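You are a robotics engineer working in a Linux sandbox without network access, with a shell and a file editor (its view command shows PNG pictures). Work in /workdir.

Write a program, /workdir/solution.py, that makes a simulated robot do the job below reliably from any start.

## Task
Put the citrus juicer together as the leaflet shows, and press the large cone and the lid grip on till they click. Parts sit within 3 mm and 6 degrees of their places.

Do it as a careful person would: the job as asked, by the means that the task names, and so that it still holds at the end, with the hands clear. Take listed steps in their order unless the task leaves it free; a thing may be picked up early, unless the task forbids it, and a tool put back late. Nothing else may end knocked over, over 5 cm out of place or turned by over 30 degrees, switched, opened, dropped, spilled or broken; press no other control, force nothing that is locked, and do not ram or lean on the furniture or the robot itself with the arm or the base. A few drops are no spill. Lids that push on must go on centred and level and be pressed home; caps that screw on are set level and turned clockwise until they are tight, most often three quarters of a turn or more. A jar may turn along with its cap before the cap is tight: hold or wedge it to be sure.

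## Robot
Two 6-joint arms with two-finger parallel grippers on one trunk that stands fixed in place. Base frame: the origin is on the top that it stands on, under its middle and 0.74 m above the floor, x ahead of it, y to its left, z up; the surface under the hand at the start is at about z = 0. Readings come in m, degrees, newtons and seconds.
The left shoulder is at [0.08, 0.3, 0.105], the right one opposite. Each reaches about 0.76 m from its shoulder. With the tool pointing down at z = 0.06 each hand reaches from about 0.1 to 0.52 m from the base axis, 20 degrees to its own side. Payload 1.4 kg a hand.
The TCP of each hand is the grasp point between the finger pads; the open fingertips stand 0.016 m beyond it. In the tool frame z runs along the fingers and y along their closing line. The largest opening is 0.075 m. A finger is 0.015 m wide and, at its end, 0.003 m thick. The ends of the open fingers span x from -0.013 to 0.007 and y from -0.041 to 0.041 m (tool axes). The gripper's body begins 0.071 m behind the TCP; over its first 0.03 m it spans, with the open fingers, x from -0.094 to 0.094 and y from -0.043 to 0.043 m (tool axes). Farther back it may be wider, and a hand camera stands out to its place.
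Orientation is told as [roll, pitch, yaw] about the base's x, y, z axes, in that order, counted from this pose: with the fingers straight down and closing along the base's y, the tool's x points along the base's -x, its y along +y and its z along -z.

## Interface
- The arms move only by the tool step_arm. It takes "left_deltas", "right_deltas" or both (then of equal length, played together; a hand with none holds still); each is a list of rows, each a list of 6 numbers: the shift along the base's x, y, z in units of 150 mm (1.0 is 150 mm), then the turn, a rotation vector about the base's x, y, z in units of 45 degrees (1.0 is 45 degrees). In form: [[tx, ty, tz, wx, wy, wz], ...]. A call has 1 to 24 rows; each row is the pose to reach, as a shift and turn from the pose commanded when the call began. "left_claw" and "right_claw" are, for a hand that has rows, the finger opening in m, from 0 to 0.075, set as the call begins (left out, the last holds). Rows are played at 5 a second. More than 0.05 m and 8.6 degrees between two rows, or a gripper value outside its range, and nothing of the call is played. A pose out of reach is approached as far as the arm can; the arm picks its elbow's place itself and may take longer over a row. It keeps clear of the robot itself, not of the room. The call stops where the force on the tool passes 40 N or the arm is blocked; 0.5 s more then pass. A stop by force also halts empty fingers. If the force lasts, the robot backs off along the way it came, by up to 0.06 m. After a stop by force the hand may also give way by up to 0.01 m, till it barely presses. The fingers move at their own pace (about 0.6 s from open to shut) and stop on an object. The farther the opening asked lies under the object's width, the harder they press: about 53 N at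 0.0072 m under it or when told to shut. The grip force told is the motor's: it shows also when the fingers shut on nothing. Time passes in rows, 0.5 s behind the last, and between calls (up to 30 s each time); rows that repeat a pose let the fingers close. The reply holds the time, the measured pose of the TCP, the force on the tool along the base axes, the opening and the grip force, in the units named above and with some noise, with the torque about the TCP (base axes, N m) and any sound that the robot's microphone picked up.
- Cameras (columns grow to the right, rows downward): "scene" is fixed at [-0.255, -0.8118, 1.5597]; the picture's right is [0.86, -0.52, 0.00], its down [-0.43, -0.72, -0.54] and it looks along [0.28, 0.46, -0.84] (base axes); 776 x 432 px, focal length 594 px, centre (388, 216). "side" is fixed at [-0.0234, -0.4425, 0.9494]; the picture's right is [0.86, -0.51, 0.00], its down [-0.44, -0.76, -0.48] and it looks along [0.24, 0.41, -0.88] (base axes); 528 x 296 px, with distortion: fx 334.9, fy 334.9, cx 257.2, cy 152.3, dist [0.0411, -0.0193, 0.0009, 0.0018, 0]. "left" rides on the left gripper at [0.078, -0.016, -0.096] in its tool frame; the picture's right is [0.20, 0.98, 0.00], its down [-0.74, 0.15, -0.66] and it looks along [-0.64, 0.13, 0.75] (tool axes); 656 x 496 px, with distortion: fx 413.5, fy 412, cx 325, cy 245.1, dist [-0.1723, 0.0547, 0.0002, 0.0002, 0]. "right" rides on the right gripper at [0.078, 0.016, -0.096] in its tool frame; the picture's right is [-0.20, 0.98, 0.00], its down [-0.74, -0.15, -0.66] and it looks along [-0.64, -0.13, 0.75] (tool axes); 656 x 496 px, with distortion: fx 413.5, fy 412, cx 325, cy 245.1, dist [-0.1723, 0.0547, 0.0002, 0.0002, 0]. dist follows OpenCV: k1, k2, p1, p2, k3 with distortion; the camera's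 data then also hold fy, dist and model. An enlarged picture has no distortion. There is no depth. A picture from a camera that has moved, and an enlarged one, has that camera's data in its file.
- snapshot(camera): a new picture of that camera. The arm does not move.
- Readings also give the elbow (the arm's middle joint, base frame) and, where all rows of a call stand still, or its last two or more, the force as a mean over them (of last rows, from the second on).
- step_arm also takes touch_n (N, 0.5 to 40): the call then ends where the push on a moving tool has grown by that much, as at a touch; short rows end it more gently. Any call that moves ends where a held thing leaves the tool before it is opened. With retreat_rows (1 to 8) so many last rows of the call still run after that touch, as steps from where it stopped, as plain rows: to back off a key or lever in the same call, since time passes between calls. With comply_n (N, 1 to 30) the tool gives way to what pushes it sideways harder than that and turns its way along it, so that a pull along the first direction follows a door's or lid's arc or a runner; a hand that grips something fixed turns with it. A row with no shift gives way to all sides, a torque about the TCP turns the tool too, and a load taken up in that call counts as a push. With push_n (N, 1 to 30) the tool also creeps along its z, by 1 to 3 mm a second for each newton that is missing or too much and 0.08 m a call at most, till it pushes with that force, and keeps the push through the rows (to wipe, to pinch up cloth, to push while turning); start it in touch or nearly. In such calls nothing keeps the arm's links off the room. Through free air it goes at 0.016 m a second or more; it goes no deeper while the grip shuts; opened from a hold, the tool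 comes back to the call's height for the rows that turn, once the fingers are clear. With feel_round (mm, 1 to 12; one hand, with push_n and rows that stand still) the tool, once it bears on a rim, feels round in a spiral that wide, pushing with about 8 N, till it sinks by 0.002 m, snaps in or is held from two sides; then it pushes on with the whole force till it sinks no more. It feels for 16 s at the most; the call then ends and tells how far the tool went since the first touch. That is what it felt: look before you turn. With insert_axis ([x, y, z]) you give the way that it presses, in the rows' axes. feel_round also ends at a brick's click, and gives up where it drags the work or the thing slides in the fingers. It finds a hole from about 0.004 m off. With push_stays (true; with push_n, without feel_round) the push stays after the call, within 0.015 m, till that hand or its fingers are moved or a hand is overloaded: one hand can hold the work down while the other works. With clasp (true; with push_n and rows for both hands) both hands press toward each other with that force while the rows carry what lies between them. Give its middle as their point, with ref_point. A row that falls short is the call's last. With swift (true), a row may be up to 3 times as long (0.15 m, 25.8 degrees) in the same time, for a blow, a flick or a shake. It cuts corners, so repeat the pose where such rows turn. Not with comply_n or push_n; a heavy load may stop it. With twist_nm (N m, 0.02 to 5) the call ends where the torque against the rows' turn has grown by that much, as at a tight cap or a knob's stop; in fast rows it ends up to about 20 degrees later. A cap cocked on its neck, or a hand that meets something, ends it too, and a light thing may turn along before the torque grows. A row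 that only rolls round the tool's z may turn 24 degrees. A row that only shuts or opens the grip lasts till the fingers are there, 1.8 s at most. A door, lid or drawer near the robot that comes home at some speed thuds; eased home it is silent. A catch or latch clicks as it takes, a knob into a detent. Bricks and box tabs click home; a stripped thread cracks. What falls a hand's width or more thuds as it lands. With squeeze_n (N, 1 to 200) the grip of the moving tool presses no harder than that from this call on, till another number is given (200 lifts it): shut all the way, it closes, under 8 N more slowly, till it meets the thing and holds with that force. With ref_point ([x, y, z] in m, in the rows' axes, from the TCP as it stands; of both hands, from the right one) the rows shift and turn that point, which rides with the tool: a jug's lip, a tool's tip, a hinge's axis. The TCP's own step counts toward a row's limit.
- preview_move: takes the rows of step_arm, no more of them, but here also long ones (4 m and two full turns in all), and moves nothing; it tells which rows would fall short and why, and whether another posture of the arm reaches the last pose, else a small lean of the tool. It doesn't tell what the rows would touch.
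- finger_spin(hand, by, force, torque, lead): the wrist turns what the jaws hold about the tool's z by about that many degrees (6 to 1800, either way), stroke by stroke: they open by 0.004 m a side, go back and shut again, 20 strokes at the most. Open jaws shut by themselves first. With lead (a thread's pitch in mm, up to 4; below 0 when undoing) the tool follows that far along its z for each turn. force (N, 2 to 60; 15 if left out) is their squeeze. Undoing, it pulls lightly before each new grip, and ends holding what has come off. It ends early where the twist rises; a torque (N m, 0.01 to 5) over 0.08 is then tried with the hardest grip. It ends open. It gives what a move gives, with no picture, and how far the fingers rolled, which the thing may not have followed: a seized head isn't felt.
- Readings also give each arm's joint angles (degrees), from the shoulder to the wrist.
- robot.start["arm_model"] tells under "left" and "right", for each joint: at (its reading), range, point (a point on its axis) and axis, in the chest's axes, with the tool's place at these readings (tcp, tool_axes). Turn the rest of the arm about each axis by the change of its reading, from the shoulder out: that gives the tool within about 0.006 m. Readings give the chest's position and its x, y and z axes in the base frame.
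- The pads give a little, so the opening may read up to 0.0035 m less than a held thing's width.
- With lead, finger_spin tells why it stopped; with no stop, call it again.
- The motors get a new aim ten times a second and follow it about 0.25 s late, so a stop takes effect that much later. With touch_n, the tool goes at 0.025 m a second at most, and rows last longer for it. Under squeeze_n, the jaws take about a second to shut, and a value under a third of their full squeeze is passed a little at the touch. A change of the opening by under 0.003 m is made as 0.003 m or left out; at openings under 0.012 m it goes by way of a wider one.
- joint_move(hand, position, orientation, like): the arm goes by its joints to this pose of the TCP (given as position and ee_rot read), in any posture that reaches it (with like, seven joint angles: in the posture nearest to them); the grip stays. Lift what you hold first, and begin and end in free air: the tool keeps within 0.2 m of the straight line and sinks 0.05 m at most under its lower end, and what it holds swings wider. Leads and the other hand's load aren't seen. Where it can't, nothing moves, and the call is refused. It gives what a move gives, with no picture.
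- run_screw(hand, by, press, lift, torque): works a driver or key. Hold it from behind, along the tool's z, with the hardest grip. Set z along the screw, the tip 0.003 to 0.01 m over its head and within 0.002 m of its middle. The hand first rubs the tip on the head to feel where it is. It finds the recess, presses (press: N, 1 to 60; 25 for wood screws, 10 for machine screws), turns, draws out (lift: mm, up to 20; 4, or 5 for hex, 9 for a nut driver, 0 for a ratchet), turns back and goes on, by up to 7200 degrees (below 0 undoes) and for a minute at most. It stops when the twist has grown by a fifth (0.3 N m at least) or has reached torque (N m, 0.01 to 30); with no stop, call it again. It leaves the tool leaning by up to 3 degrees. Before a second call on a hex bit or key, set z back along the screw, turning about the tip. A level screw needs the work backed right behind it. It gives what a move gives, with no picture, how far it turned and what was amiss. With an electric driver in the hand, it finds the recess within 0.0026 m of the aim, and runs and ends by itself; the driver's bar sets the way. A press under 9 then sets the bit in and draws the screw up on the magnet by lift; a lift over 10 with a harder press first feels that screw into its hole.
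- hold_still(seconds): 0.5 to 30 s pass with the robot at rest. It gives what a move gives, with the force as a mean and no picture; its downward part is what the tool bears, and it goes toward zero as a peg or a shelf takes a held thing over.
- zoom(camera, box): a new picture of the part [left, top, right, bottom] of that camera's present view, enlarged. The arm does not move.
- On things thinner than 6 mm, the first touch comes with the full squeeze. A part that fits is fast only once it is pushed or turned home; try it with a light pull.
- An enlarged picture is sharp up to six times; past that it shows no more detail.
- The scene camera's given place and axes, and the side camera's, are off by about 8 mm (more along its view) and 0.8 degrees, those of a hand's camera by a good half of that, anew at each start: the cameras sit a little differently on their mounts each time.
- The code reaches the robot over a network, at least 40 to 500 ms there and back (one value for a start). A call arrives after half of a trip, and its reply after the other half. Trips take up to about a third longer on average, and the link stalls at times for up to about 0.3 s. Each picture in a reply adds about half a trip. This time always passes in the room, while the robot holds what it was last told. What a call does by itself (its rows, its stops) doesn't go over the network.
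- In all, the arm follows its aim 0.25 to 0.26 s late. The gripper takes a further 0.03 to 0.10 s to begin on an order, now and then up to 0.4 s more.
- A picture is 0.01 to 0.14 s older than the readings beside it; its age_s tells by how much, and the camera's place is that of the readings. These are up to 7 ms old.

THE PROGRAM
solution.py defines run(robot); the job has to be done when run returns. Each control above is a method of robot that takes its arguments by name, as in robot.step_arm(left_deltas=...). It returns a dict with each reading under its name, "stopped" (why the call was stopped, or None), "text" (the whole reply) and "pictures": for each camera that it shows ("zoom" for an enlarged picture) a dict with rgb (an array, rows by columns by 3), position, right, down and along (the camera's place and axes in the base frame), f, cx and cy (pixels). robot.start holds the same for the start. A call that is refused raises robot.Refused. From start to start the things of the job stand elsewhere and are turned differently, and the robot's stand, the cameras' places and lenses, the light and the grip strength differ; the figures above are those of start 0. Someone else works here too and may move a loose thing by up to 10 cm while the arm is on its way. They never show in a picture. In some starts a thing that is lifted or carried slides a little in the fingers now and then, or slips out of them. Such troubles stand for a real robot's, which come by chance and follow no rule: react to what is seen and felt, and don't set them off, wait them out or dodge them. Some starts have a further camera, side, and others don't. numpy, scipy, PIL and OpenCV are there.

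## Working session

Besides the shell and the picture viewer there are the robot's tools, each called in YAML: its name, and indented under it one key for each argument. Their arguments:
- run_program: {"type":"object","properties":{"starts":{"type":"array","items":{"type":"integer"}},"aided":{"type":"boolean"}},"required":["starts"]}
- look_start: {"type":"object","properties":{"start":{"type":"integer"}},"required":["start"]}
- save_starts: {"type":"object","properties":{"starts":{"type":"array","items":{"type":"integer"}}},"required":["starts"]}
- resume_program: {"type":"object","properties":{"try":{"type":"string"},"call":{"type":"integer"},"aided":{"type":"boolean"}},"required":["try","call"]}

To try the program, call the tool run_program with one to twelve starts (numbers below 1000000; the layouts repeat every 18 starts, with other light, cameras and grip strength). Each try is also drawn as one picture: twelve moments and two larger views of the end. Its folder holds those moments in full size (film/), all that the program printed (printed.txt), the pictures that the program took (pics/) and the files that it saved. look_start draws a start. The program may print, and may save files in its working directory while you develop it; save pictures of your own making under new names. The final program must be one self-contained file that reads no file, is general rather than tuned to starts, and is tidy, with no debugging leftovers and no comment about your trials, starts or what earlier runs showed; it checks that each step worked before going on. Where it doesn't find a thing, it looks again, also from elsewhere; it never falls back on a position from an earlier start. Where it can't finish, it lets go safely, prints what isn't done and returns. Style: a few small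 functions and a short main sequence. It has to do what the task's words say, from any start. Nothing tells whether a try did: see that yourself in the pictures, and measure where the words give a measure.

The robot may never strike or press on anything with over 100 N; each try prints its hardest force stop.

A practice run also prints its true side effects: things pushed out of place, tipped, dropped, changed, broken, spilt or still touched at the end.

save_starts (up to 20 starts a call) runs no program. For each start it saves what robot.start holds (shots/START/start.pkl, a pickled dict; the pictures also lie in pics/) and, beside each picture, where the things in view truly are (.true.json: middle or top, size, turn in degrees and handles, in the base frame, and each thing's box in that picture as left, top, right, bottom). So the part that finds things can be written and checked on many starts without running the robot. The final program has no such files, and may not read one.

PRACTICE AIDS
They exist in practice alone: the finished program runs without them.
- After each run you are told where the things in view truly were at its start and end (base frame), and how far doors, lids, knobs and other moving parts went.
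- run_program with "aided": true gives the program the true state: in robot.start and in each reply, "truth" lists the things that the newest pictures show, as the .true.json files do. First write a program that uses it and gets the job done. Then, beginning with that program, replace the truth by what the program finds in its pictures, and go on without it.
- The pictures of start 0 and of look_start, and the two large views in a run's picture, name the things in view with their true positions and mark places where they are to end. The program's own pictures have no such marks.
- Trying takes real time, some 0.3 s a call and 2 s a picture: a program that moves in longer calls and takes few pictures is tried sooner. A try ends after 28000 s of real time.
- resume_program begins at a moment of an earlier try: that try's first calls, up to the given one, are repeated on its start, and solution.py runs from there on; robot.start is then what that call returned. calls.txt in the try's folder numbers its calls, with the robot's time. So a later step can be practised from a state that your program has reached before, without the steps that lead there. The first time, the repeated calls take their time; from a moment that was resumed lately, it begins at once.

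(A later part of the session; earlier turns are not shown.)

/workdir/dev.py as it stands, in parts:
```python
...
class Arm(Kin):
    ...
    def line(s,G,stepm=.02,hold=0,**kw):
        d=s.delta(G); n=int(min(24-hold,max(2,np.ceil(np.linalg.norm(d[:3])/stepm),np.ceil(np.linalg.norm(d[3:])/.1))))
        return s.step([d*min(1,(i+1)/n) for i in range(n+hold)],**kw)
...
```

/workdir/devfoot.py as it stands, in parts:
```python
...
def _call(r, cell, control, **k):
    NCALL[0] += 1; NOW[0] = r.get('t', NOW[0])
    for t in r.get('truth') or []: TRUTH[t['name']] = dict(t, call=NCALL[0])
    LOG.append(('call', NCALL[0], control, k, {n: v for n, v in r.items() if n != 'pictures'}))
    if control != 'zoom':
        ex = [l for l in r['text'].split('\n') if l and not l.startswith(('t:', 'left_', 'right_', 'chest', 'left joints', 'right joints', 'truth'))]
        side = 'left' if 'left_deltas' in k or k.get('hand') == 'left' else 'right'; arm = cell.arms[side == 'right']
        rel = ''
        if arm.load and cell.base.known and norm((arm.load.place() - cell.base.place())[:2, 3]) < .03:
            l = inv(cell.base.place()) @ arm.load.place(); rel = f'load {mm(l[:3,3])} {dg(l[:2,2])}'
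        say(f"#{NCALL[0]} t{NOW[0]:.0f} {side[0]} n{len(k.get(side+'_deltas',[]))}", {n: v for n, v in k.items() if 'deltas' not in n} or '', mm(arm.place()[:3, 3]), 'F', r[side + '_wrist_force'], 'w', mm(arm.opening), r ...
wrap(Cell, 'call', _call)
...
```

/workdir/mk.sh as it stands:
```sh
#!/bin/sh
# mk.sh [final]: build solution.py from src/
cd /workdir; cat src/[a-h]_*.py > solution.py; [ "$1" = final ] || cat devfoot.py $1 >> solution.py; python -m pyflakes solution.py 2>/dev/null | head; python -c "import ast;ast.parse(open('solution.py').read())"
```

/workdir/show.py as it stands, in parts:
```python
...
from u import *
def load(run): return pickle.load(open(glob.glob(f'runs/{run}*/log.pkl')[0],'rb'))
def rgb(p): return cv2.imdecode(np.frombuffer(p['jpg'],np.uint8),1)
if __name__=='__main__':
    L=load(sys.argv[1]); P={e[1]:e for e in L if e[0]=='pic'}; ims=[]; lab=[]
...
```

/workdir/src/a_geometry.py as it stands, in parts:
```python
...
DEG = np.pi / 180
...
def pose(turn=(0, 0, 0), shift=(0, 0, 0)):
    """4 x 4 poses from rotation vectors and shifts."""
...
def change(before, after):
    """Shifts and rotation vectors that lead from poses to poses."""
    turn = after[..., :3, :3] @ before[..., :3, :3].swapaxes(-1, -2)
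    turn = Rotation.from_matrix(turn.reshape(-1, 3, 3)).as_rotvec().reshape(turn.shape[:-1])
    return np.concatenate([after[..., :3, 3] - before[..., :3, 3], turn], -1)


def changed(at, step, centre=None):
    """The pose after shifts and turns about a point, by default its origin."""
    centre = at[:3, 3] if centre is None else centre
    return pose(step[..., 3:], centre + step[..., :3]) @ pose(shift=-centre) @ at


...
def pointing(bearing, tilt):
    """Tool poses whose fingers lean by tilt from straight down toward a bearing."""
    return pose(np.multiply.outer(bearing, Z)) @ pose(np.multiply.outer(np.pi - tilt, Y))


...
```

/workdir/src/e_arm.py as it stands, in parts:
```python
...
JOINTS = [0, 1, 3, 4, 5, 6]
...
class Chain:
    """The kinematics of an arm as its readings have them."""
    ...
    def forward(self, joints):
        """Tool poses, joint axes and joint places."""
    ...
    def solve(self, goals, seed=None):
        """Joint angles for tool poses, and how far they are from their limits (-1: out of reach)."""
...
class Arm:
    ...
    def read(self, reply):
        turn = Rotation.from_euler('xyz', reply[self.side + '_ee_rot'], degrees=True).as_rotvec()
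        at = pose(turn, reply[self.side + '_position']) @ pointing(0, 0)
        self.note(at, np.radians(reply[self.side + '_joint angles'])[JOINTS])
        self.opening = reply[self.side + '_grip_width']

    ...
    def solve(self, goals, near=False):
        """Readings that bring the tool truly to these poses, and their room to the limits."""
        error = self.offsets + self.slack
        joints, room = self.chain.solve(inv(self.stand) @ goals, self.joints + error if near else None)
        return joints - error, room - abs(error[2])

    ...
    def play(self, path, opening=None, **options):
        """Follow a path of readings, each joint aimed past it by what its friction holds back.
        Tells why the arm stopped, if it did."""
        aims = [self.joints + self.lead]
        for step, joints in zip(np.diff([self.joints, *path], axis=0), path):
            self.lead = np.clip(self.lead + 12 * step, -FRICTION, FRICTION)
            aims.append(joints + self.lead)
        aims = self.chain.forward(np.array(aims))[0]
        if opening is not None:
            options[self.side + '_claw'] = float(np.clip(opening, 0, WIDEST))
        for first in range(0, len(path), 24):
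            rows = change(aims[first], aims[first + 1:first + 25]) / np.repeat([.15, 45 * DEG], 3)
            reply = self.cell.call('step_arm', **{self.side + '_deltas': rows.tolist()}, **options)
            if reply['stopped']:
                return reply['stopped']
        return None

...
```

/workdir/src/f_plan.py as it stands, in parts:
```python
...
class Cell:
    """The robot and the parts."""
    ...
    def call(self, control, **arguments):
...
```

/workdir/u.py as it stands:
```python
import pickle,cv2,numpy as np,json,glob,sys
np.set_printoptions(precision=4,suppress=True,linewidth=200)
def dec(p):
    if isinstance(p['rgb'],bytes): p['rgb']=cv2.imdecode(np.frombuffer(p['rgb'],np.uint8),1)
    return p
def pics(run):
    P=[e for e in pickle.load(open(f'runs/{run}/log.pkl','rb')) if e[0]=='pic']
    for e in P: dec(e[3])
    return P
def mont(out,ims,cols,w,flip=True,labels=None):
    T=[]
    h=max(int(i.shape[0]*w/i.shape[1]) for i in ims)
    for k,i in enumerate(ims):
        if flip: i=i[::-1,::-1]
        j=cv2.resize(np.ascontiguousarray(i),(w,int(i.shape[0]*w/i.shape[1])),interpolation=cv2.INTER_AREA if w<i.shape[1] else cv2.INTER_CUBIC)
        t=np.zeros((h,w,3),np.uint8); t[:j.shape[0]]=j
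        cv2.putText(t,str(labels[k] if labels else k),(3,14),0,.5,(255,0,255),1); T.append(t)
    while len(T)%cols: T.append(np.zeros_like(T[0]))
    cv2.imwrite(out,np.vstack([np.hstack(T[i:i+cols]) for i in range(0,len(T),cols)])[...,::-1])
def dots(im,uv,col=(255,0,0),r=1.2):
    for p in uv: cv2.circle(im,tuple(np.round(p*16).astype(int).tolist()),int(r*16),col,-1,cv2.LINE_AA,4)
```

View /workdir/v/a.png

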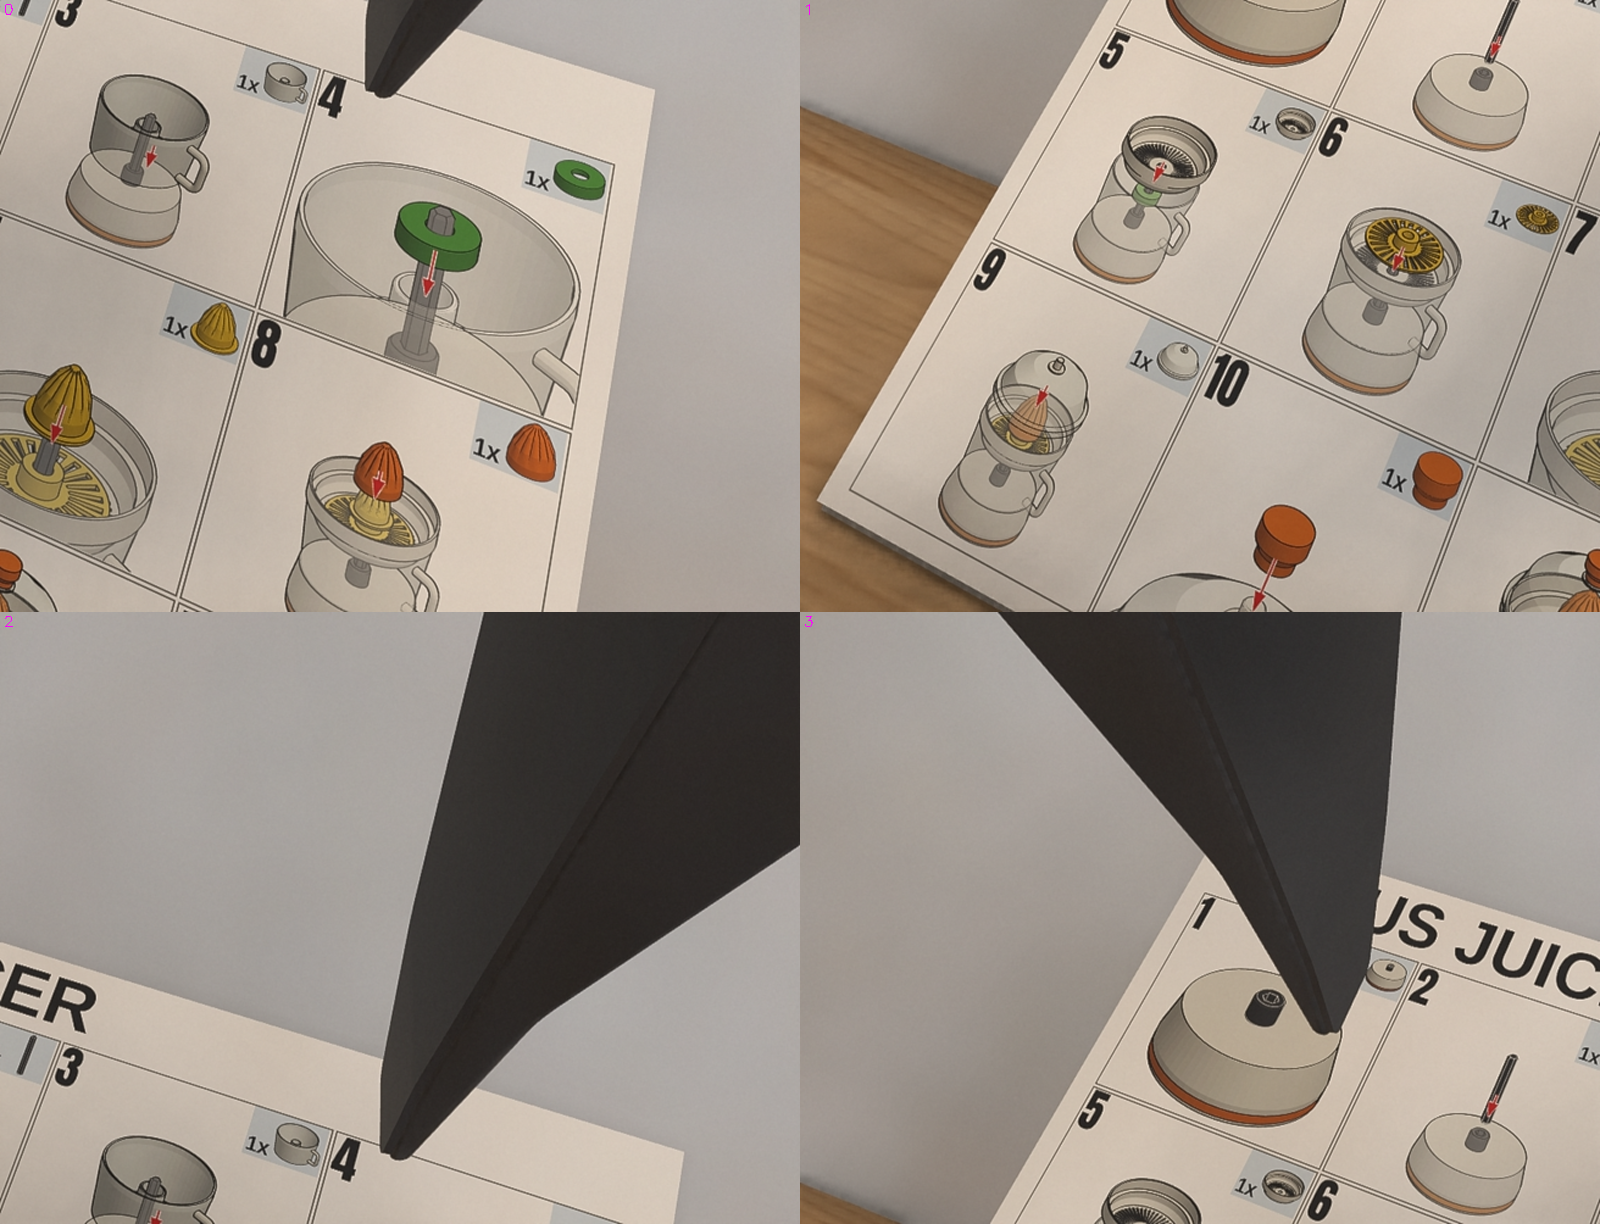

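```bash
cd /workdir && cat > fr.py <<'E'
import sys,pickle,glob
exec(''.join(open(f).read() for f in sorted(glob.glob('src/[a-e]_*.py'))))
np.set_printoptions(precision=2,suppress=True,linewidth=200)
def series(run):
    L=pickle.load(open(glob.glob(f'runs/{run}*/log.pkl')[0],'rb')); st=L[0][1]; out=[]
    ch={s:Chain(st,s) for s in('left','right')}
    def rd(r,s):
        at=pose(Rotation.from_euler('xyz',r[s+'_ee_rot'],degrees=True).as_rotvec(),r[s+'_position'])@pointing(0,0)
        return at,ch[s].solve(at,np.radians(r[s+'_joint angles'])[JOINTS])[0]
    cmd={s:rd(st,s)[0] for s in ch}; q={s:rd(st,s)[1] for s in ch}; qc=dict(q)
    for e in L:
        if e[0]!='call' or e[2]=='zoom': continue
        k,r=e[3],e[4]
        for s in ch:
            at,qn=rd(r,s)
            if s+'_deltas' in k:
                rows=np.array(k[s+'_deltas'])*np.repeat([.15,45*DEG],3)
                new=changed(cmd[s],rows[-1])
                if r['stopped']: new=at
                c=ch[s].solve(new,qn)[0]
                out.append(dict(n=e[1],s=s,c0=qc[s],c1=c,q0=q[s],q1=qn,rows=len(rows),stop=r['stopped'],t=r['t'],k=k,F=r[s+'_wrist_force'],text=r['text']))
                cmd[s],qc[s]=new,c
            q[s]=qn
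    return out
if __name__=='__main__':
  for o in series(sys.argv[1])[int(sys.argv[2]):int(sys.argv[3])]:
    print(o['n'],o['s'][0],o['rows'],'dc',(o['c1']-o['c0'])/DEG,'dq',(o['q1']-o['q0'])/DEG,'d0',(o['c0']-o['q0'])/DEG,'d1',(o['c1']-o['q1'])/DEG,'STOP' if o['stop'] else '')
E
python fr.py 009 20 62 | sed -E 's/ +/ /g; s/\[ /[/g'
```

```text
45 l 2 dc [-0.24 -2.54 1.54 -1.45 1.18 1.63] dq [-0.26 -1.11 1.5 -2. 0.01 0.24] d0 [0.93 -20.52 2.82 15.05 4.74 13.44] d1 [0.94 -21.95 2.86 15.59 5.91 14.82] 
46 l 2 dc [-0.38 1.33 2.07 -0.98 0.47 -1.65] dq [-0.22 0.98 1.01 -1.07 0.22 -0.25] d0 [0.94 -21.95 2.86 15.59 5.91 14.82] d1 [0.79 -21.6 3.92 15.69 6.16 13.42] 
47 l 2 dc [1.76 -0.96 -3.53 2.11 -1.16 2.26] dq [0.34 -0.99 -0.35 0.4 -0.17 0.18] d0 [0.79 -21.6 3.92 15.69 6.16 13.42] d1 [2.21 -21.57 0.74 17.4 5.17 15.49] 
48 l 2 dc [-1.97 1.01 3.34 0. -0.44 -1.85] dq [-0.42 1.04 0.19 0.09 -0.32 -0.06] d0 [2.21 -21.57 0.74 17.4 5.17 15.49] d1 [0.66 -21.61 3.89 17.31 5.04 13.71] 
50 l 4 dc [2.49 -4.39 6.8 -5.86 2.8 2.66] dq [0.36 -1.31 6.95 -5.94 0.65 0.46] d0 [0.66 -21.61 3.89 17.31 5.04 13.71] d1 [2.79 -24.69 3.74 17.4 7.2 15.9 ] 
52 l 2 dc [0.09 1.1 2.6 -1.97 -2.04 0.45] dq [0.04 1.01 1.25 -1.86 -0.53 0.4 ] d0 [2.79 -24.69 3.74 17.4 7.2 15.9 ] d1 [2.83 -24.6 5.09 17.28 5.69 15.95] 
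53 l 2 dc [0.22 -1.82 -0.87 0.17 2.18 -0.58] dq [0.14 -1.39 0.4 -0.55 0.8 0.11] d0 [2.83 -24.6 5.09 17.28 5.69 15.95] d1 [2.91 -25.02 3.82 18. 7.07 15.26] 
54 l 2 dc [-1.82 2.66 -1.12 0.56 -2.76 -1.65] dq [-0.44 1.47 -0.38 0.22 -0.83 -0.5 ] d0 [2.91 -25.02 3.82 18. 7.07 15.26] d1 [1.53 -23.83 3.08 18.34 5.14 14.11] 
55 l 2 dc [2.34 -2.37 0.73 1.08 2.8 2.64] dq [0.43 -1.07 -0.05 0.07 0.51 0.26] d0 [1.53 -23.83 3.08 18.34 5.14 14.11] d1 [3.44 -25.14 3.87 19.35 7.44 16.5 ] 
56 l 5 dc [-0. 0. -0. 0. -0. -0.] dq [0.06 -0.02 0.05 -0.01 0.03 0.4 ] d0 [3.44 -25.14 3.87 19.35 7.44 16.5 ] d1 [3.39 -25.12 3.82 19.36 7.41 16.1 ] 
57 l 5 dc [-2. 6.2 -13.69 7.62 -1.61 -2.39] dq [-0.42 1.07 -11.02 9.87 -0.37 -0.52] d0 [3.39 -25.12 3.82 19.36 7.41 16.1 ] d1 [1.81 -19.99 1.15 17.11 6.17 14.23] 
59 l 10 dc [21.77 41.29 -34.48 -2.7 18.79 38.26] dq [16.27 39.15 -47.2 7.4 15.56 32.26] d0 [1.81 -19.99 1.15 17.11 6.17 14.23] d1 [7.31 -17.85 13.86 7.01 9.4 20.23] 
60 r 19 dc [124.19 -26.84 42.57 -3.99 26.79 58.29] dq [65.72 -16.07 36.03 -36.97 2.25 4.58] d0 [-31.41 -0.89 -15.26 0.68 1.3 4.71] d1 [27.06 -11.65 -8.72 33.66 25.84 58.42] 
67 l 3 dc [0.35 -3.19 5.59 -4.41 0.59 1.02] dq [0.22 -1.01 4.97 -3.49 0.32 0.93] d0 [7.29 -17.93 14.02 6.92 9.35 19.95] d1 [7.42 -20.11 14.65 6. 9.62 20.04] 
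68 l 2 dc [-1.06 -0.73 0.11 -0.8 0.09 -1.13] dq [-0.36 -0.73 1.07 -1.43 0.15 -0.04] d0 [7.42 -20.11 14.65 6. 9.62 20.04] d1 [6.73 -20.11 13.68 6.63 9.56 18.95] 
69 l 2 dc [1.24 0.66 -2.75 1.74 -1.16 -0.12] dq [0.43 -0.09 -0.68 -0.05 -0.08 -0.03] d0 [6.73 -20.11 13.68 6.63 9.56 18.95] d1 [7.53 -19.37 11.61 8.42 8.48 18.86] 
70 l 2 dc [-1.35 0.99 1.08 -0.12 -0.69 -0.31] dq [-0.34 0.05 -0.75 0.86 -0.39 -0.11] d0 [7.53 -19.37 11.61 8.42 8.48 18.86] d1 [6.51 -18.42 13.44 7.44 8.18 18.65] 
77 l 2 dc [1.21 -1.53 2.15 -1.15 2.34 1.89] dq [0.33 -0.07 1.66 -0.47 0.82 0.37] d0 [6.51 -18.42 13.44 7.44 8.18 18.65] d1 [7.39 -19.88 13.92 6.76 9.7 20.18] 
78 l 2 dc [-1.33 -0.17 -2.01 -0.83 -1.84 -1.71] dq [-0.4 -0.32 0.15 -1.03 -0.65 -0.08] d0 [7.39 -19.88 13.92 6.76 9.7 20.18] d1 [6.46 -19.73 11.76 6.97 8.51 18.55] 
79 l 2 dc [0.92 1.74 0.71 1.44 1.74 0.23] dq [0.35 0.06 -0.4 0.34 0.78 -0.04] d0 [6.46 -19.73 11.76 6.97 8.51 18.55] d1 [7.03 -18.05 12.87 8.07 9.46 18.82] 
80 l 2 dc [-1.24 -0.12 0.78 -0.06 -2.33 0.16] dq [-0.37 0.07 -0.06 0.39 -0.84 0.05] d0 [7.03 -18.05 12.87 8.07 9.46 18.82] d1 [6.15 -18.24 13.7 7.63 7.98 18.93] 
81 l 4 dc [1.28 -1.86 3.35 -2.96 2.5 0.41] dq [0.27 -0.17 3.17 -2.74 0.46 -0. ] d0 [6.15 -18.24 13.7 7.63 7.98 18.93] d1 [7.16 -19.93 13.88 7.4 10.02 19.35] 
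82 l 6 dc [-0.95 -1.25 5.38 -4.36 -0.21 0.41] dq [-0.23 -1.54 4.67 -4.01 0.14 0.35] d0 [7.16 -19.93 13.88 7.4 10.02 19.35] d1 [6.44 -19.64 14.59 7.06 9.67 19.4 ] 
83 l 4 dc [-6.1 19.45 -14.29 -7.41 -9.87 -19.83] dq [0.33 -0.19 0.3 -0.35 -0.2 -0.42] d0 [6.44 -19.64 14.59 7.06 9.67 19.4 ] d1 [0. 0. 0. 0. 0. 0.] STOP
90 l 5 dc [-0. -0. 0. -0. 0. 0.] dq [0.03 -0.09 0.15 -0.15 0.03 0.02] d0 [0. 0. 0. 0. 0. 0.] d1 [-0.03 0.09 -0.15 0.15 -0.03 -0.02] 
91 l 5 dc [-0.82 2.93 -16.81 13.46 -0.06 -0.11] dq [-0.48 2.13 -15.93 12.37 -0.07 -0.17] d0 [-0.03 0.09 -0.15 0.15 -0.03 -0.02] d1 [-0.37 0.9 -1.03 1.25 -0.02 0.05] 
98 r 23 dc [-134.33 43.89 -84.03 3.99 -26.71 -55.35] dq [-64.25 14.16 -34.04 36.69 -1.62 0.24] d0 [27.05 -11.51 -9. 33.8 25.89 58.48] d1 [-43.04 18.22 -58.99 1.1 0.81 2.89] 
99 l 21 dc [-59.65 -52.82 65.68 -20.12 -7.95 -15.87] dq [-59.26 -51.61 64.28 -18.28 -7.2 -15.26] d0 [-0.2 0.69 -0.73 0.77 0.12 0.17] d1 [-0.59 -0.51 0.67 -1.07 -0.64 -0.45] 
101 l 3 dc [-0.24 2.06 2.94 -3.39 -0.38 -0.14] dq [-0.55 1.13 2.84 -3.14 -0.28 -0.37] d0 [-0.59 -0.51 0.67 -1.07 -0.64 -0.45] d1 [-0.28 0.42 0.77 -1.32 -0.74 -0.21] 
102 l 2 dc [1.18 -2.68 0.16 -0.4 0.52 1.7 ] dq [0.61 -1.83 0.34 -0.78 -0.17 0.74] d0 [-0.28 0.42 0.77 -1.32 -0.74 -0.21] d1 [0.28 -0.43 0.6 -0.95 -0.05 0.75] 
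103 l 2 dc [-0.85 2.69 -2. 1.85 1.46 -1.63] dq [-0.34 1.71 0.03 0.08 0.62 -0.39] d0 [0.28 -0.43 0.6 -0.95 -0.05 0.75] d1 [-0.23 0.56 -1.43 0.82 0.79 -0.5 ] 
104 l 2 dc [0.88 -2.55 -0.23 0.32 -2.13 0.66] dq [0.56 -1.57 -0.38 0.31 -0.53 0.07] d0 [-0.23 0.56 -1.43 0.82 0.79 -0.5 ] d1 [0.08 -0.43 -1.28 0.84 -0.81 0.09] 
106 l 6 dc [-0.77 2.71 13.04 -12.77 2.13 1.14] dq [-0.46 1.43 11.49 -10.84 0.67 0.71] d0 [0.08 -0.43 -1.28 0.84 -0.81 0.09] d1 [-0.23 0.85 0.26 -1.09 0.65 0.53] 
108 l 2 dc [0.84 -2.28 1.05 -1.39 -1.12 -1.71] dq [0.37 -0.67 0.54 -1.64 -0.05 -0.66] d0 [-0.23 0.85 0.26 -1.09 0.65 0.53] d1 [0.24 -0.76 0.77 -0.85 -0.42 -0.53] 
109 l 2 dc [-0.78 2. 0.57 -0.12 0.15 1.65] dq [-0.31 0.89 0.84 -0.36 -0.09 0.58] d0 [0.24 -0.76 0.77 -0.85 -0.42 -0.53] d1 [-0.23 0.35 0.5 -0.61 -0.19 0.55] 
110 l 2 dc [0.9 -2.36 -2.09 1.55 0.91 -1.57] dq [0.77 -1.23 -0.54 0.16 0.41 -0.35] d0 [-0.23 0.35 0.5 -0.61 -0.19 0.55] d1 [-0.1 -0.78 -1.05 0.78 0.31 -0.67] 
111 l 2 dc [-1.23 2.35 2.07 0.07 -2.01 1.41] dq [-0.43 1.15 0.22 0.09 -0.87 0.32] d0 [-0.1 -0.78 -1.05 0.78 0.31 -0.67] d1 [-0.9 0.42 0.8 0.76 -0.83 0.42] 
112 l 5 dc [-0. 0. -0. -0. -0. -0.] dq [-0.05 -0.01 0.08 0.01 0.14 0.03] d0 [-0.9 0.42 0.8 0.76 -0.83 0.42] d1 [-0.86 0.43 0.72 0.75 -0.97 0.38] 
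113 l 7 dc [-0.1 -0. -16.93 15.13 -0.08 -1.05] dq [-0.64 0.09 -14.27 15.35 -0.47 -0.14] d0 [-0.86 0.43 0.72 0.75 -0.97 0.38] d1 [-0.31 0.33 -1.94 0.53 -0.58 -0.53] 
115 l 24 dc [57.22 43.96 -58.81 11.15 -1.04 -0.63] dq [26.25 20.77 -50.58 40.3 3.23 6.77] d0 [-0.31 0.33 -1.94 0.53 -0.58 -0.53] d1 [30.66 23.52 -10.16 -28.62 -4.85 -7.93] 
116 l 1 dc [0.36 0.26 -0.03 -0.42 -0.05 -0.09] dq [0.57 0.06 0.01 0.13 -0.03 0.15] d0 [30.66 23.52 -10.16 -28.62 -4.85 -7.93] d1 [30.45 23.72 -10.21 -29.17 -4.87 -8.18] 
117 r 23 dc [148.29 -26.75 54.16 0. 31.11 70.39] dq [73.58 -1.49 13.66 -30.52 2.68 -1.13] d0 [-42.82 18.11 -58.62 0.83 0.94 2.73] d1 [31.89 -7.15 -18.12 31.35 29.37 74.24] 
```

```bash
cd /workdir && python - <<'E'
from fr import *
for o in series('009'):
    if o['n'] in (1,2,3,4,5,6,7,8,9,59,60,98,115,116,117):
        ex=[l for l in o['text'].split('\n') if l and not l.startswith(('t:', 'left_', 'right_', 'chest', 'left joints', 'right joints', 'truth'))]
        print(o['n'],o['s'],o['rows'],round(o['t'],1),'q0',o['q0']/DEG,'q1',o['q1']/DEG,'c1',o['c1']/DEG,ex, np.array(o['k'][o['s']+'_deltas'][-1]))
E
```

```text
1 left 9 2.5 q0 [ 0.61 25.14 76.15 79.19 89.29  0.81] q1 [ 1.08  5.87 81.77 70.86 90.6   1.29] c1 [ 1.48  4.99 82.28 70.03 91.27  1.71] [] [-0.01 -0.    0.57  0.03 -0.52  0.01]
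3 right 9 6.1 q0 [ 0.53 25.92 73.54 81.73 89.28  0.82] q1 [ 0.97  5.45 81.94 70.91 90.57  1.17] c1 [ 1.35  4.92 82.35 70.03 91.22  1.57] [] [-0.01  0.    0.53 -0.03 -0.53 -0.01]
5 left 11 9.4 q0 [ 1.02  5.91 81.79 70.6  90.59  1.23] q1 [-19.44  -9.15  79.17  86.77  89.72   0.06] c1 [-25.12 -12.73  76.16  88.    89.02  -0.71] ['left hand out of reach, approached as far as the arm can: row 8 (row 8: joint 4 at its end (1 is at the shoulder); short by 0.006 m and 1.0 degrees)'] [-0.98  0.62  0.57 -0.02 -0.02  0.52]
7 right 11 12.5 q0 [ 1.04  5.46 82.01 70.53 90.6   1.24] q1 [-18.8   -8.66  78.77  87.08  89.88   0.18] c1 [-25.23 -12.47  76.32  88.    88.98  -0.82] ['right hand out of reach, approached as far as the arm can: row 8 (row 8: joint 4 at its end (1 is at the shoulder); short by 0.01 m and 1.0 degrees)'] [-0.97 -0.62  0.56  0.02 -0.01 -0.52]
9 left 8 15.6 q0 [-19.43  -9.16  79.13  86.92  89.62   0.07] q1 [-33.48 -36.1  111.86  79.    74.37 -30.28] c1 [-47.71 -37.92 109.01  86.27  69.35 -39.69] [] [-0.52 -0.08 -0.48  0.04 -0.15 -0.45]
59 left 10 109.6 q0 [ 33.13 -21.44 116.65  57.86  79.16 -26.32] q1 [49.4  17.71 69.45 65.26 94.72  5.94] c1 [ 56.71  -0.14  83.31  72.27 104.11  26.17] [] [ 0.5  -1.12  0.24 -0.    0.03  0.46]
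60 right 19 114.6 q0 [-16.48 -11.16  80.34  87.32  88.85  -4.93] q1 [ 49.24 -27.24 116.37  50.35  91.1   -0.35] c1 [ 76.3  -38.89 107.65  84.01 116.94  58.06] [] [-0.27  1.78 -0.51  0.13 -0.4   1.35]
98 right 23 155.2 q0 [ 49.25 -27.38 116.66  50.21  91.04  -0.42] q1 [-14.99 -13.22  82.61  86.9   89.42  -0.18] c1 [-58.03   5.    23.62  88.    90.23   2.71] ['right hand out of reach, approached as far as the arm can: row 18 (row 18: joint 4 at its end (1 is at the shoulder); short by 0.007 m and 2.0 degrees)'] [ 0.13 -1.91  0.59 -0.04  0.48 -1.62]
115 left 24 186.3 q0 [-10.69 -34.42 132.8   47.02  87.3   -7.8 ] q1 [ 15.57 -13.65  82.22  87.31  90.53  -1.03] c1 [46.22  9.87 72.05 58.69 85.68 -8.96] ['left hand out of reach, approached as far as the arm can: row 10 (row 10: joint 4 at its end (1 is at the shoulder); short by 0.012 m and 2.0 degrees)'] [ 0.41 -2.31  0.75 -0.04 -0.08 -1.3 ]
116 left 1 187.4 q0 [ 15.57 -13.65  82.22  87.31  90.53  -1.03] q1 [ 16.13 -13.59  82.23  87.44  90.51  -0.88] c1 [46.58 10.14 72.02 58.28 85.64 -9.05] [] [-0.   -0.02 -0.01 -0.   -0.   -0.01]
117 right 23 193.2 q0 [-15.21 -13.11  82.24  87.17  89.29  -0.02] q1 [ 58.37 -14.6   95.9   56.65  91.97  -1.14] c1 [ 90.26 -21.75  77.78  88.   121.34  73.1 ] [] [-0.31  2.14 -0.11  0.08 -0.47  1.62]
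```

```bash
cd /workdir && cat > x1.py <<'E'
def _run(robot):
    cell = Cell(robot); rec = []
    rng = np.random.default_rng(1)
    aimed = [a.joints.copy() for a in cell.arms]
    def go(paths, **o):
        k = {}
        for a, p, c in zip(cell.arms, paths, aimed):
            T = a.chain.forward(np.vstack([c, p]))[0]
            k[a.side + '_deltas'] = (change(T[0], T[1:]) / np.repeat([.15, 45 * DEG], 3)).tolist()
        q0 = [a.joints.copy() for a in cell.arms]
        r = cell.call('step_arm', **k, **o)
        for i, a in enumerate(cell.arms):
            rec.append(dict(s=a.side, c0=aimed[i], c1=paths[i][-1], q0=q0[i], q1=a.joints.copy(), n=len(paths[i]), t=r['t'], W=np.r_[r[a.side + '_wrist_force'], r[a.side + '_torque']], stop=r['stopped']))
            aimed[i] = paths[i][-1].copy()
    home = [a.solve(pose(shift=[.42, .3 * np.sign(a.shoulder[1]), .2]) @ pointing(0, 30 * DEG))[0] for a in cell.arms]
    go([np.linspace(c, h, 13)[1:] for c, h in zip(aimed, home)])
    for i in range(150):
        n = [1, 2, 4][i % 3]; paths = []
        for a, h, c in zip(cell.arms, home, aimed):
            s = np.where(rng.random(6) < .5 + (h - a.joints) / (6 * DEG), 1, -1)
            goal = a.joints + s * rng.uniform(.2, 2.0, 6) * DEG
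            paths.append(np.linspace(c, goal, n + 1)[1:])
        go(paths)
        if i % 10 == 9: go([np.tile(c, (10, 1)) for c in aimed])
    pickle.dump(rec, open('rec.pkl', 'wb'))
E
./mk.sh x1.py
```

```text
(no output)
```

run_program:
  starts: [12,15]
  aided: true

```text
start 12: the program ran to its end; ended at 247 s after 166 calls; force stops 0; side effects: none; picture: runs/010_start12/film.png
truly, at the start (base frame, m): juicer motor base middle [0.337, -0.003, 0.038], turned -7.0 degrees; drive shaft middle [0.255, 0.16, 0.062], turned -90.0 degrees; juice jug middle [0.272, 0.327, 0.051], turned -145.0 degrees; green collar middle [0.33, 0.125, 0.015], turned -168.0 degrees; white strainer middle [0.297, -0.355, 0.028], turned -90.0 degrees; pulp disc middle [0.465, 0.19, 0.017], turned -90.0 degrees; small cone middle [0.151, -0.118, 0.023], turned -153.0 degrees; juicer lid middle [0.445, -0.21, 0.045], turned -90.0 degrees; large cone middle [0.484, 0.307, 0.037], turned 11.0 degrees; lid grip middle [0.325, -0.219, 0.019], turned -13.0 degrees; blue drying board middle [0.375, 0.28, 0.017], turned -90.0 degrees; blue drying board middle [0.375, -0.28, 0.004], turned -90.0 degrees; red napkin middle [0.308, -0.572, 0.021], its own corners [[0.313, -0.552, 0.001], [0.404, -0.596, 0.002], [0.371, -0.49, 0.001], [0.207, -0.534, 0.001]], 33% lying open; juicer leaflet middle [0.665, -0.027, 0.133], turned -88.0 degrees
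truly, at the end (base frame, m): juicer motor base middle [0.337, -0.003, 0.038], turned -7.0 degrees; drive shaft middle [0.255, 0.16, 0.062], turned -90.0 degrees; juice jug middle [0.272, 0.327, 0.051], turned -145.0 degrees; green collar middle [0.33, 0.125, 0.015], turned -168.0 degrees; white strainer middle [0.297, -0.355, 0.028], turned -90.0 degrees; pulp disc middle [0.465, 0.19, 0.017], turned -90.0 degrees; small cone middle [0.151, -0.118, 0.023], turned -153.0 degrees; juicer lid middle [0.445, -0.21, 0.045], turned -90.0 degrees; large cone middle [0.484, 0.307, 0.037], turned 11.0 degrees; lid grip middle [0.325, -0.219, 0.019], turned -13.0 degrees; blue drying board middle [0.375, -0.28, 0.004], turned -90.0 degrees; blue drying board middle [0.375, 0.28, 0.017], turned -90.0 degrees; red napkin middle [0.308, -0.572, 0.021], its own corners [[0.313, -0.552, 0.001], [0.404, -0.596, 0.002], [0.371, -0.49, 0.001], [0.207, -0.534, 0.001]], 33% lying open; juicer leaflet middle [0.665, -0.027, 0.133], turned -88.0 degrees

calls 166 t 246.8 cpu 1

start 15: the program ran to its end; ended at 228 s after 166 calls; force stops 0; side effects: none; picture: runs/010_start15/film.png
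truly, at the start (base frame, m): juicer motor base middle [0.384, 0.007, 0.038], turned -21.0 degrees; drive shaft middle [0.253, 0.173, 0.062], turned -87.0 degrees; juice jug middle [0.224, 0.389, 0.051], turned 97.0 degrees; green collar middle [0.332, 0.198, 0.015], turned 7.0 degrees; white strainer middle [0.294, -0.362, 0.028], turned -89.0 degrees; pulp disc middle [0.461, 0.216, 0.017], turned -87.0 degrees; small cone middle [0.106, -0.137, 0.023], turned -118.0 degrees; juicer lid middle [0.439, -0.214, 0.045], turned -89.0 degrees; large cone middle [0.499, 0.42, 0.037], turned 111.0 degrees; lid grip middle [0.452, -0.348, 0.019], turned 39.0 degrees; blue drying board middle [0.37, -0.286, 0.004], turned -89.0 degrees; blue drying board middle [0.365, 0.3, 0.017], turned -87.0 degrees; red napkin middle [0.308, -0.572, 0.021], its own corners [[0.313, -0.552, 0.001], [0.404, -0.596, 0.002], [0.371, -0.49, 0.001], [0.207, -0.534, 0.001]], 33% lying open; juicer leaflet middle [0.674, 0.064, 0.133], turned -89.0 degrees
truly, at the end (base frame, m): juicer motor base middle [0.384, 0.007, 0.038], turned -21.0 degrees; drive shaft middle [0.253, 0.173, 0.062], turned -87.0 degrees; juice jug middle [0.224, 0.389, 0.051], turned 97.0 degrees; green collar middle [0.332, 0.198, 0.015], turned 7.0 degrees; white strainer middle [0.294, -0.362, 0.028], turned -89.0 degrees; pulp disc middle [0.461, 0.216, 0.017], turned -87.0 degrees; small cone middle [0.106, -0.137, 0.023], turned -118.0 degrees; juicer lid middle [0.439, -0.214, 0.045], turned -89.0 degrees; large cone middle [0.499, 0.42, 0.037], turned 111.0 degrees; lid grip middle [0.452, -0.348, 0.019], turned 39.0 degrees; blue drying board middle [0.365, 0.3, 0.017], turned -87.0 degrees; blue drying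 board middle [0.37, -0.286, 0.004], turned -89.0 degrees; red napkin middle [0.308, -0.572, 0.021], its own corners [[0.313, -0.552, 0.001], [0.404, -0.596, 0.002], [0.371, -0.49, 0.001], [0.207, -0.534, 0.001]], 33% lying open; juicer leaflet middle [0.674, 0.064, 0.133], turned -89.0 degrees

calls 166 t 227.9 cpu 1
```

```bash
cd /workdir && python -c "import matplotlib; print(matplotlib.__version__)"; cat > fr2.py <<'E'
from u import *
W=260; im=np.full((4*W,6*W,3),255,np.uint8); row=0
for run in (12,15):
  R=pickle.load(open(f'runs/010_start{run}/rec.pkl','rb'))
  for s in('left','right'):
    r=[o for o in R if o['s']==s][1:]
    for j in range(6):
        o0=np.array([j*W+W//2,row*W+W//2]); sc=W/4.6
        for k in np.arange(-2,2.1,.5):
            c=(0,0,0) if k==0 else (225,225,225)
            cv2.line(im,(int(o0[0]+k*sc),row*W+5),(int(o0[0]+k*sc),row*W+W-5),c,1); cv2.line(im,(j*W+5,int(o0[1]+k*sc)),(j*W+W-5,int(o0[1]+k*sc)),c,1)
        for o in r:
            x=np.degrees(o['c1']-o['q0'])[j]; y=np.degrees(o['q1']-o['q0'])[j]
            dots(im,[o0+np.array([x,-y])*sc],{1:(255,0,0),2:(0,160,0),4:(0,0,255),10:(0,0,0)}[o['n']],1.8)
    row+=1
cv2.imwrite('v/a.png',im[...,::-1])
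E
python fr2.py
```

```text
Traceback (most recent call last):
  File "<string>", line 1, in <module>
    import matplotlib; print(matplotlib.__version__)
    ^^^^^^^^^^^^^^^^^
ModuleNotFoundError: No module named 'matplotlib'
```

View /workdir/v/a.png

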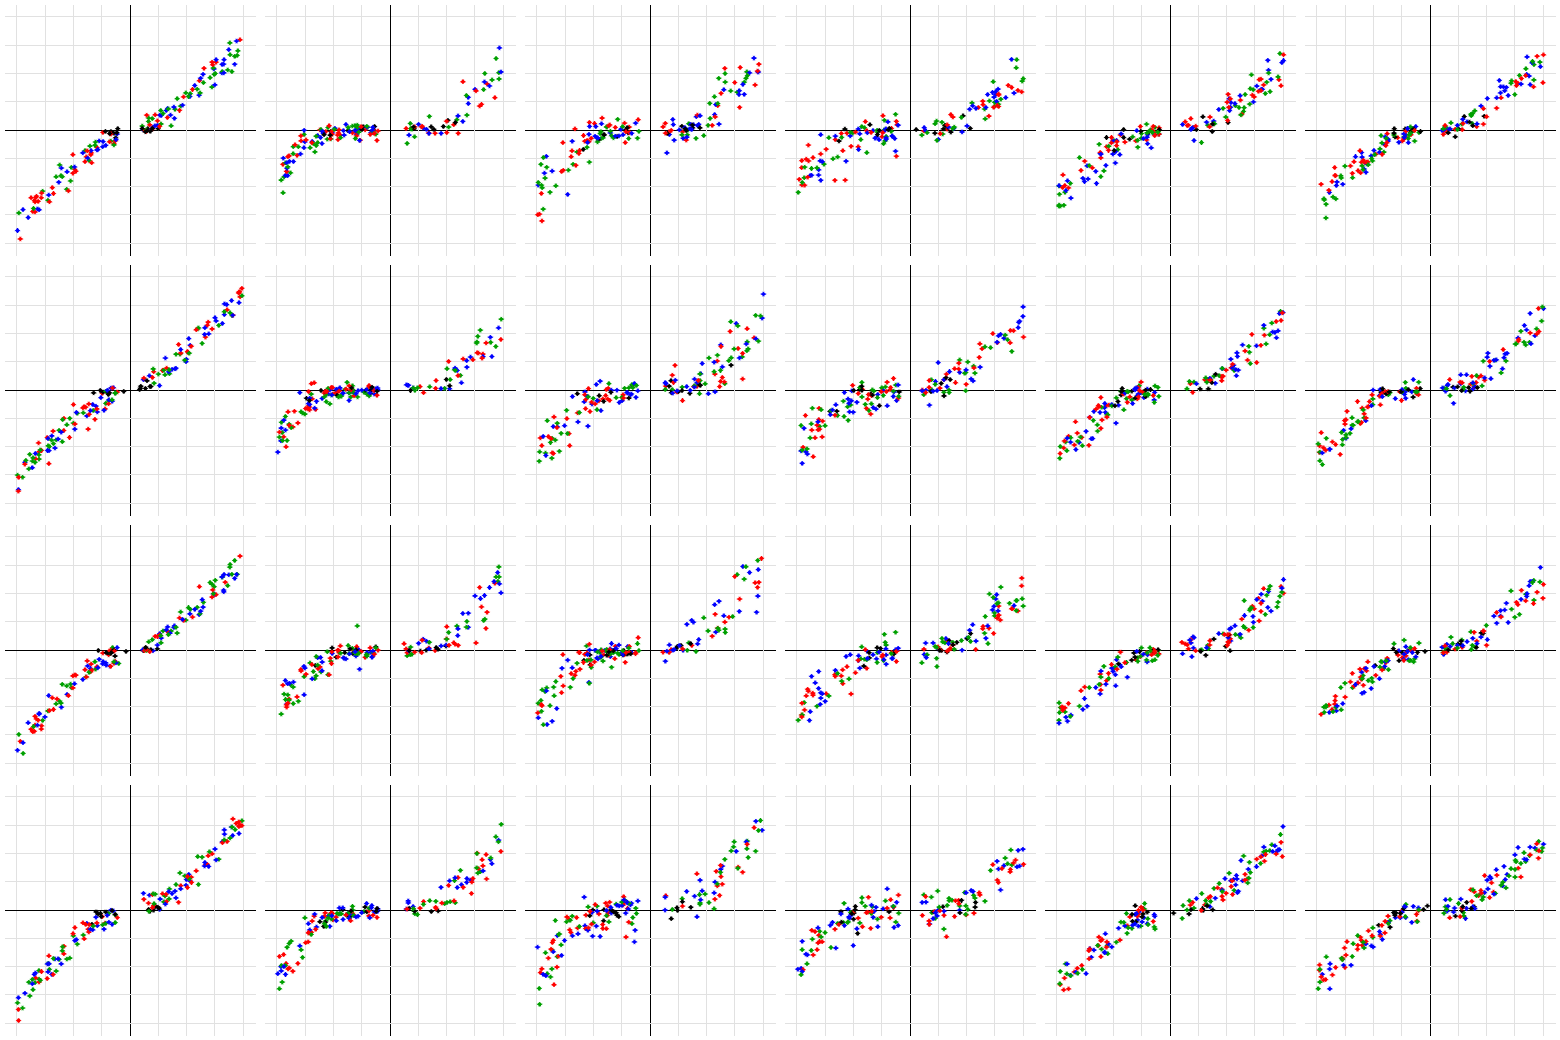

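```bash
cd /workdir && python - <<'E'
from fr import *
for run in (12,15):
  R=pickle.load(open(f'runs/010_start{run}/rec.pkl','rb')); st=pickle.load(open(f'runs/010_start{run}/log.pkl','rb'))[0][1]
  for s in('left','right'):
    ch=Chain(st,s); r=[o for o in R if o['s']==s][1:]; T=[];D=[]
    for o in r:
        at,ax,pt=ch.forward(o['q1']); J=np.c_[np.cross(ax,at[:3,3]-pt),ax]
        T.append(J@o['W']); D.append(o['c1']-o['q1'])
    T=np.array(T);D=np.array(D)
    K=[np.polyfit(D[:,j],T[:,j],1) for j in range(6)]
    print(np.array(K).T, np.array([np.std(T[:,j]-np.polyval(K[j],D[:,j])) for j in range(6)]), np.std([o['W'] for o in r],0))
print(ch.limits/DEG)
E
sed -n 272,290p runs/009*/out.txt | cut -c1-220
```

```text
[[-26.63   0.23 -64.08  -9.49  -3.05  -3.03]
 [ -0.01   0.1   -0.14  -0.1    0.01  -0.  ]] [0.17 0.5  0.47 0.65 0.12 0.04] [2.32 0.68 1.9  0.05 0.05 0.04]
[[-27.78   0.74 -60.12  -4.07  -3.17  -3.6 ]
 [ -0.06   0.14  -0.06  -0.1   -0.    -0.01]] [0.19 0.5  0.51 0.63 0.12 0.04] [2.23 0.71 1.87 0.05 0.05 0.05]
[[-29.6    1.6  -65.82  -5.11  -2.25  -3.02]
 [ -0.01   0.17  -0.23   0.03   0.     0.  ]] [0.21 0.47 0.46 0.62 0.13 0.04] [2.18 0.8  1.78 0.04 0.05 0.04]
[[-27.25  -4.94 -63.89  -7.07  -2.55  -2.98]
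 [ -0.01   0.18  -0.17   0.03   0.01   0.  ]] [0.18 0.49 0.44 0.58 0.13 0.04] [2.03 0.74 1.82 0.04 0.05 0.04]
[[-148.  173.]
 [ -88.  118.]
 [  20.  175.]
 [ -88.   88.]
 [   2.  178.]
 [-118.  118.]]
== pick right strainer  cpu 38
#221 t343 r n23 {'right_claw': 0.023} [ 240.5 -176.2  269.7] F [-1.8, 0.0, -3.3] w 23.1   ['right hand out of reach, approached as far as the arm can: row 9 (row 9: joint 4 at its end (1 is at the shoulder); short by 0.0
   p107 r strainer: ok 0.71 n43 inn [ 0.4 -2.1 -2.3] 0.6 sd 2.6 err [-2.4 -1.9 -0.3] tilt 0.1/0
#223 t349 r n21  [ 280.5 -275.6   68.7] F [-0.5, 0.2, 1.3] w 23.1   
#224 t350 r n2  [ 292.6 -278.7   73.4] F [2.5, 1.2, 1.9] w 23.1   
#225 t352 r n2  [ 289.6 -278.4   67.3] F [0.9, -1.2, 1.0] w 23.1   
#226 t353 r n2  [ 288.9 -280.1   72.3] F [-0.8, -0.3, -2.5] w 23.1   
   p108 r strainer: ok 0.77 n196 inn [-1.2  2.1  0.3] 0.2 sd 2.2 err [-2.8 -2.   0.2] tilt 0.1/0
#228 t355 r n3 {'touch_n': 12} [ 286.7 -277.4   56. ] F [-0.4, 0.8, 1.7] w 23.1   
   p109 r strainer: ok 0.75 n185 inn [-0.5 -0.4  0.3] 0.2 sd 1.1 err [-2.8 -2.1  0. ] tilt 0.0/0
#230 t357 r n2 {'touch_n': 10} [ 289.  -280.6   53.8] F [2.0, 0.7, 1.4] w 23.1   
#231 t359 r n2 {'touch_n': 10} [ 288.7 -278.4   52.3] F [2.6, 1.8, 1.0] w 23.1   
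#232 t361 r n5 {'right_claw': 0.0} [ 288.6 -277.7   52.1] F [0.7, 1.4, 2.5] w 3.2   
#233 t363 r n4  [ 289.8 -276.7   85. ] F [-0.2, 1.1, -1.9] w 0.0  stopped in row 4 (right hand): the held thing left the tool; the commanded pose is now the measured one ['stopped in row 4 (right hand): the held thing le
   p110 r strainer: NO 0.36 n141 inn [-2.7  2.   0.5] 5.3 sd 2.3 err [ -3.1 -10.7  31.6] tilt 1.0/0
== insert  right strainer  cpu 38
#235 t370 r n24  [342.5 -51.4 280.2] F [1.4, 1.3, 1.5] w 0.0   
#236 t374 r n16  [279.1  55.2 217.5] F [-2.2, -4.3, -4.0] w 0.0 load [ -1.9  -2.1 174.3] [0.1 1.2]  
#237 t376 l n24 {'left_claw': 0.075} [283.3 353.5 276.2] F [1.4, 0.3, 1.3] w 74.9   ['left hand out of reach, approached as far as the arm can: row 2 (row 2: joint 4 at its end (1 is at the shoulder); short by 0.012 m an
```

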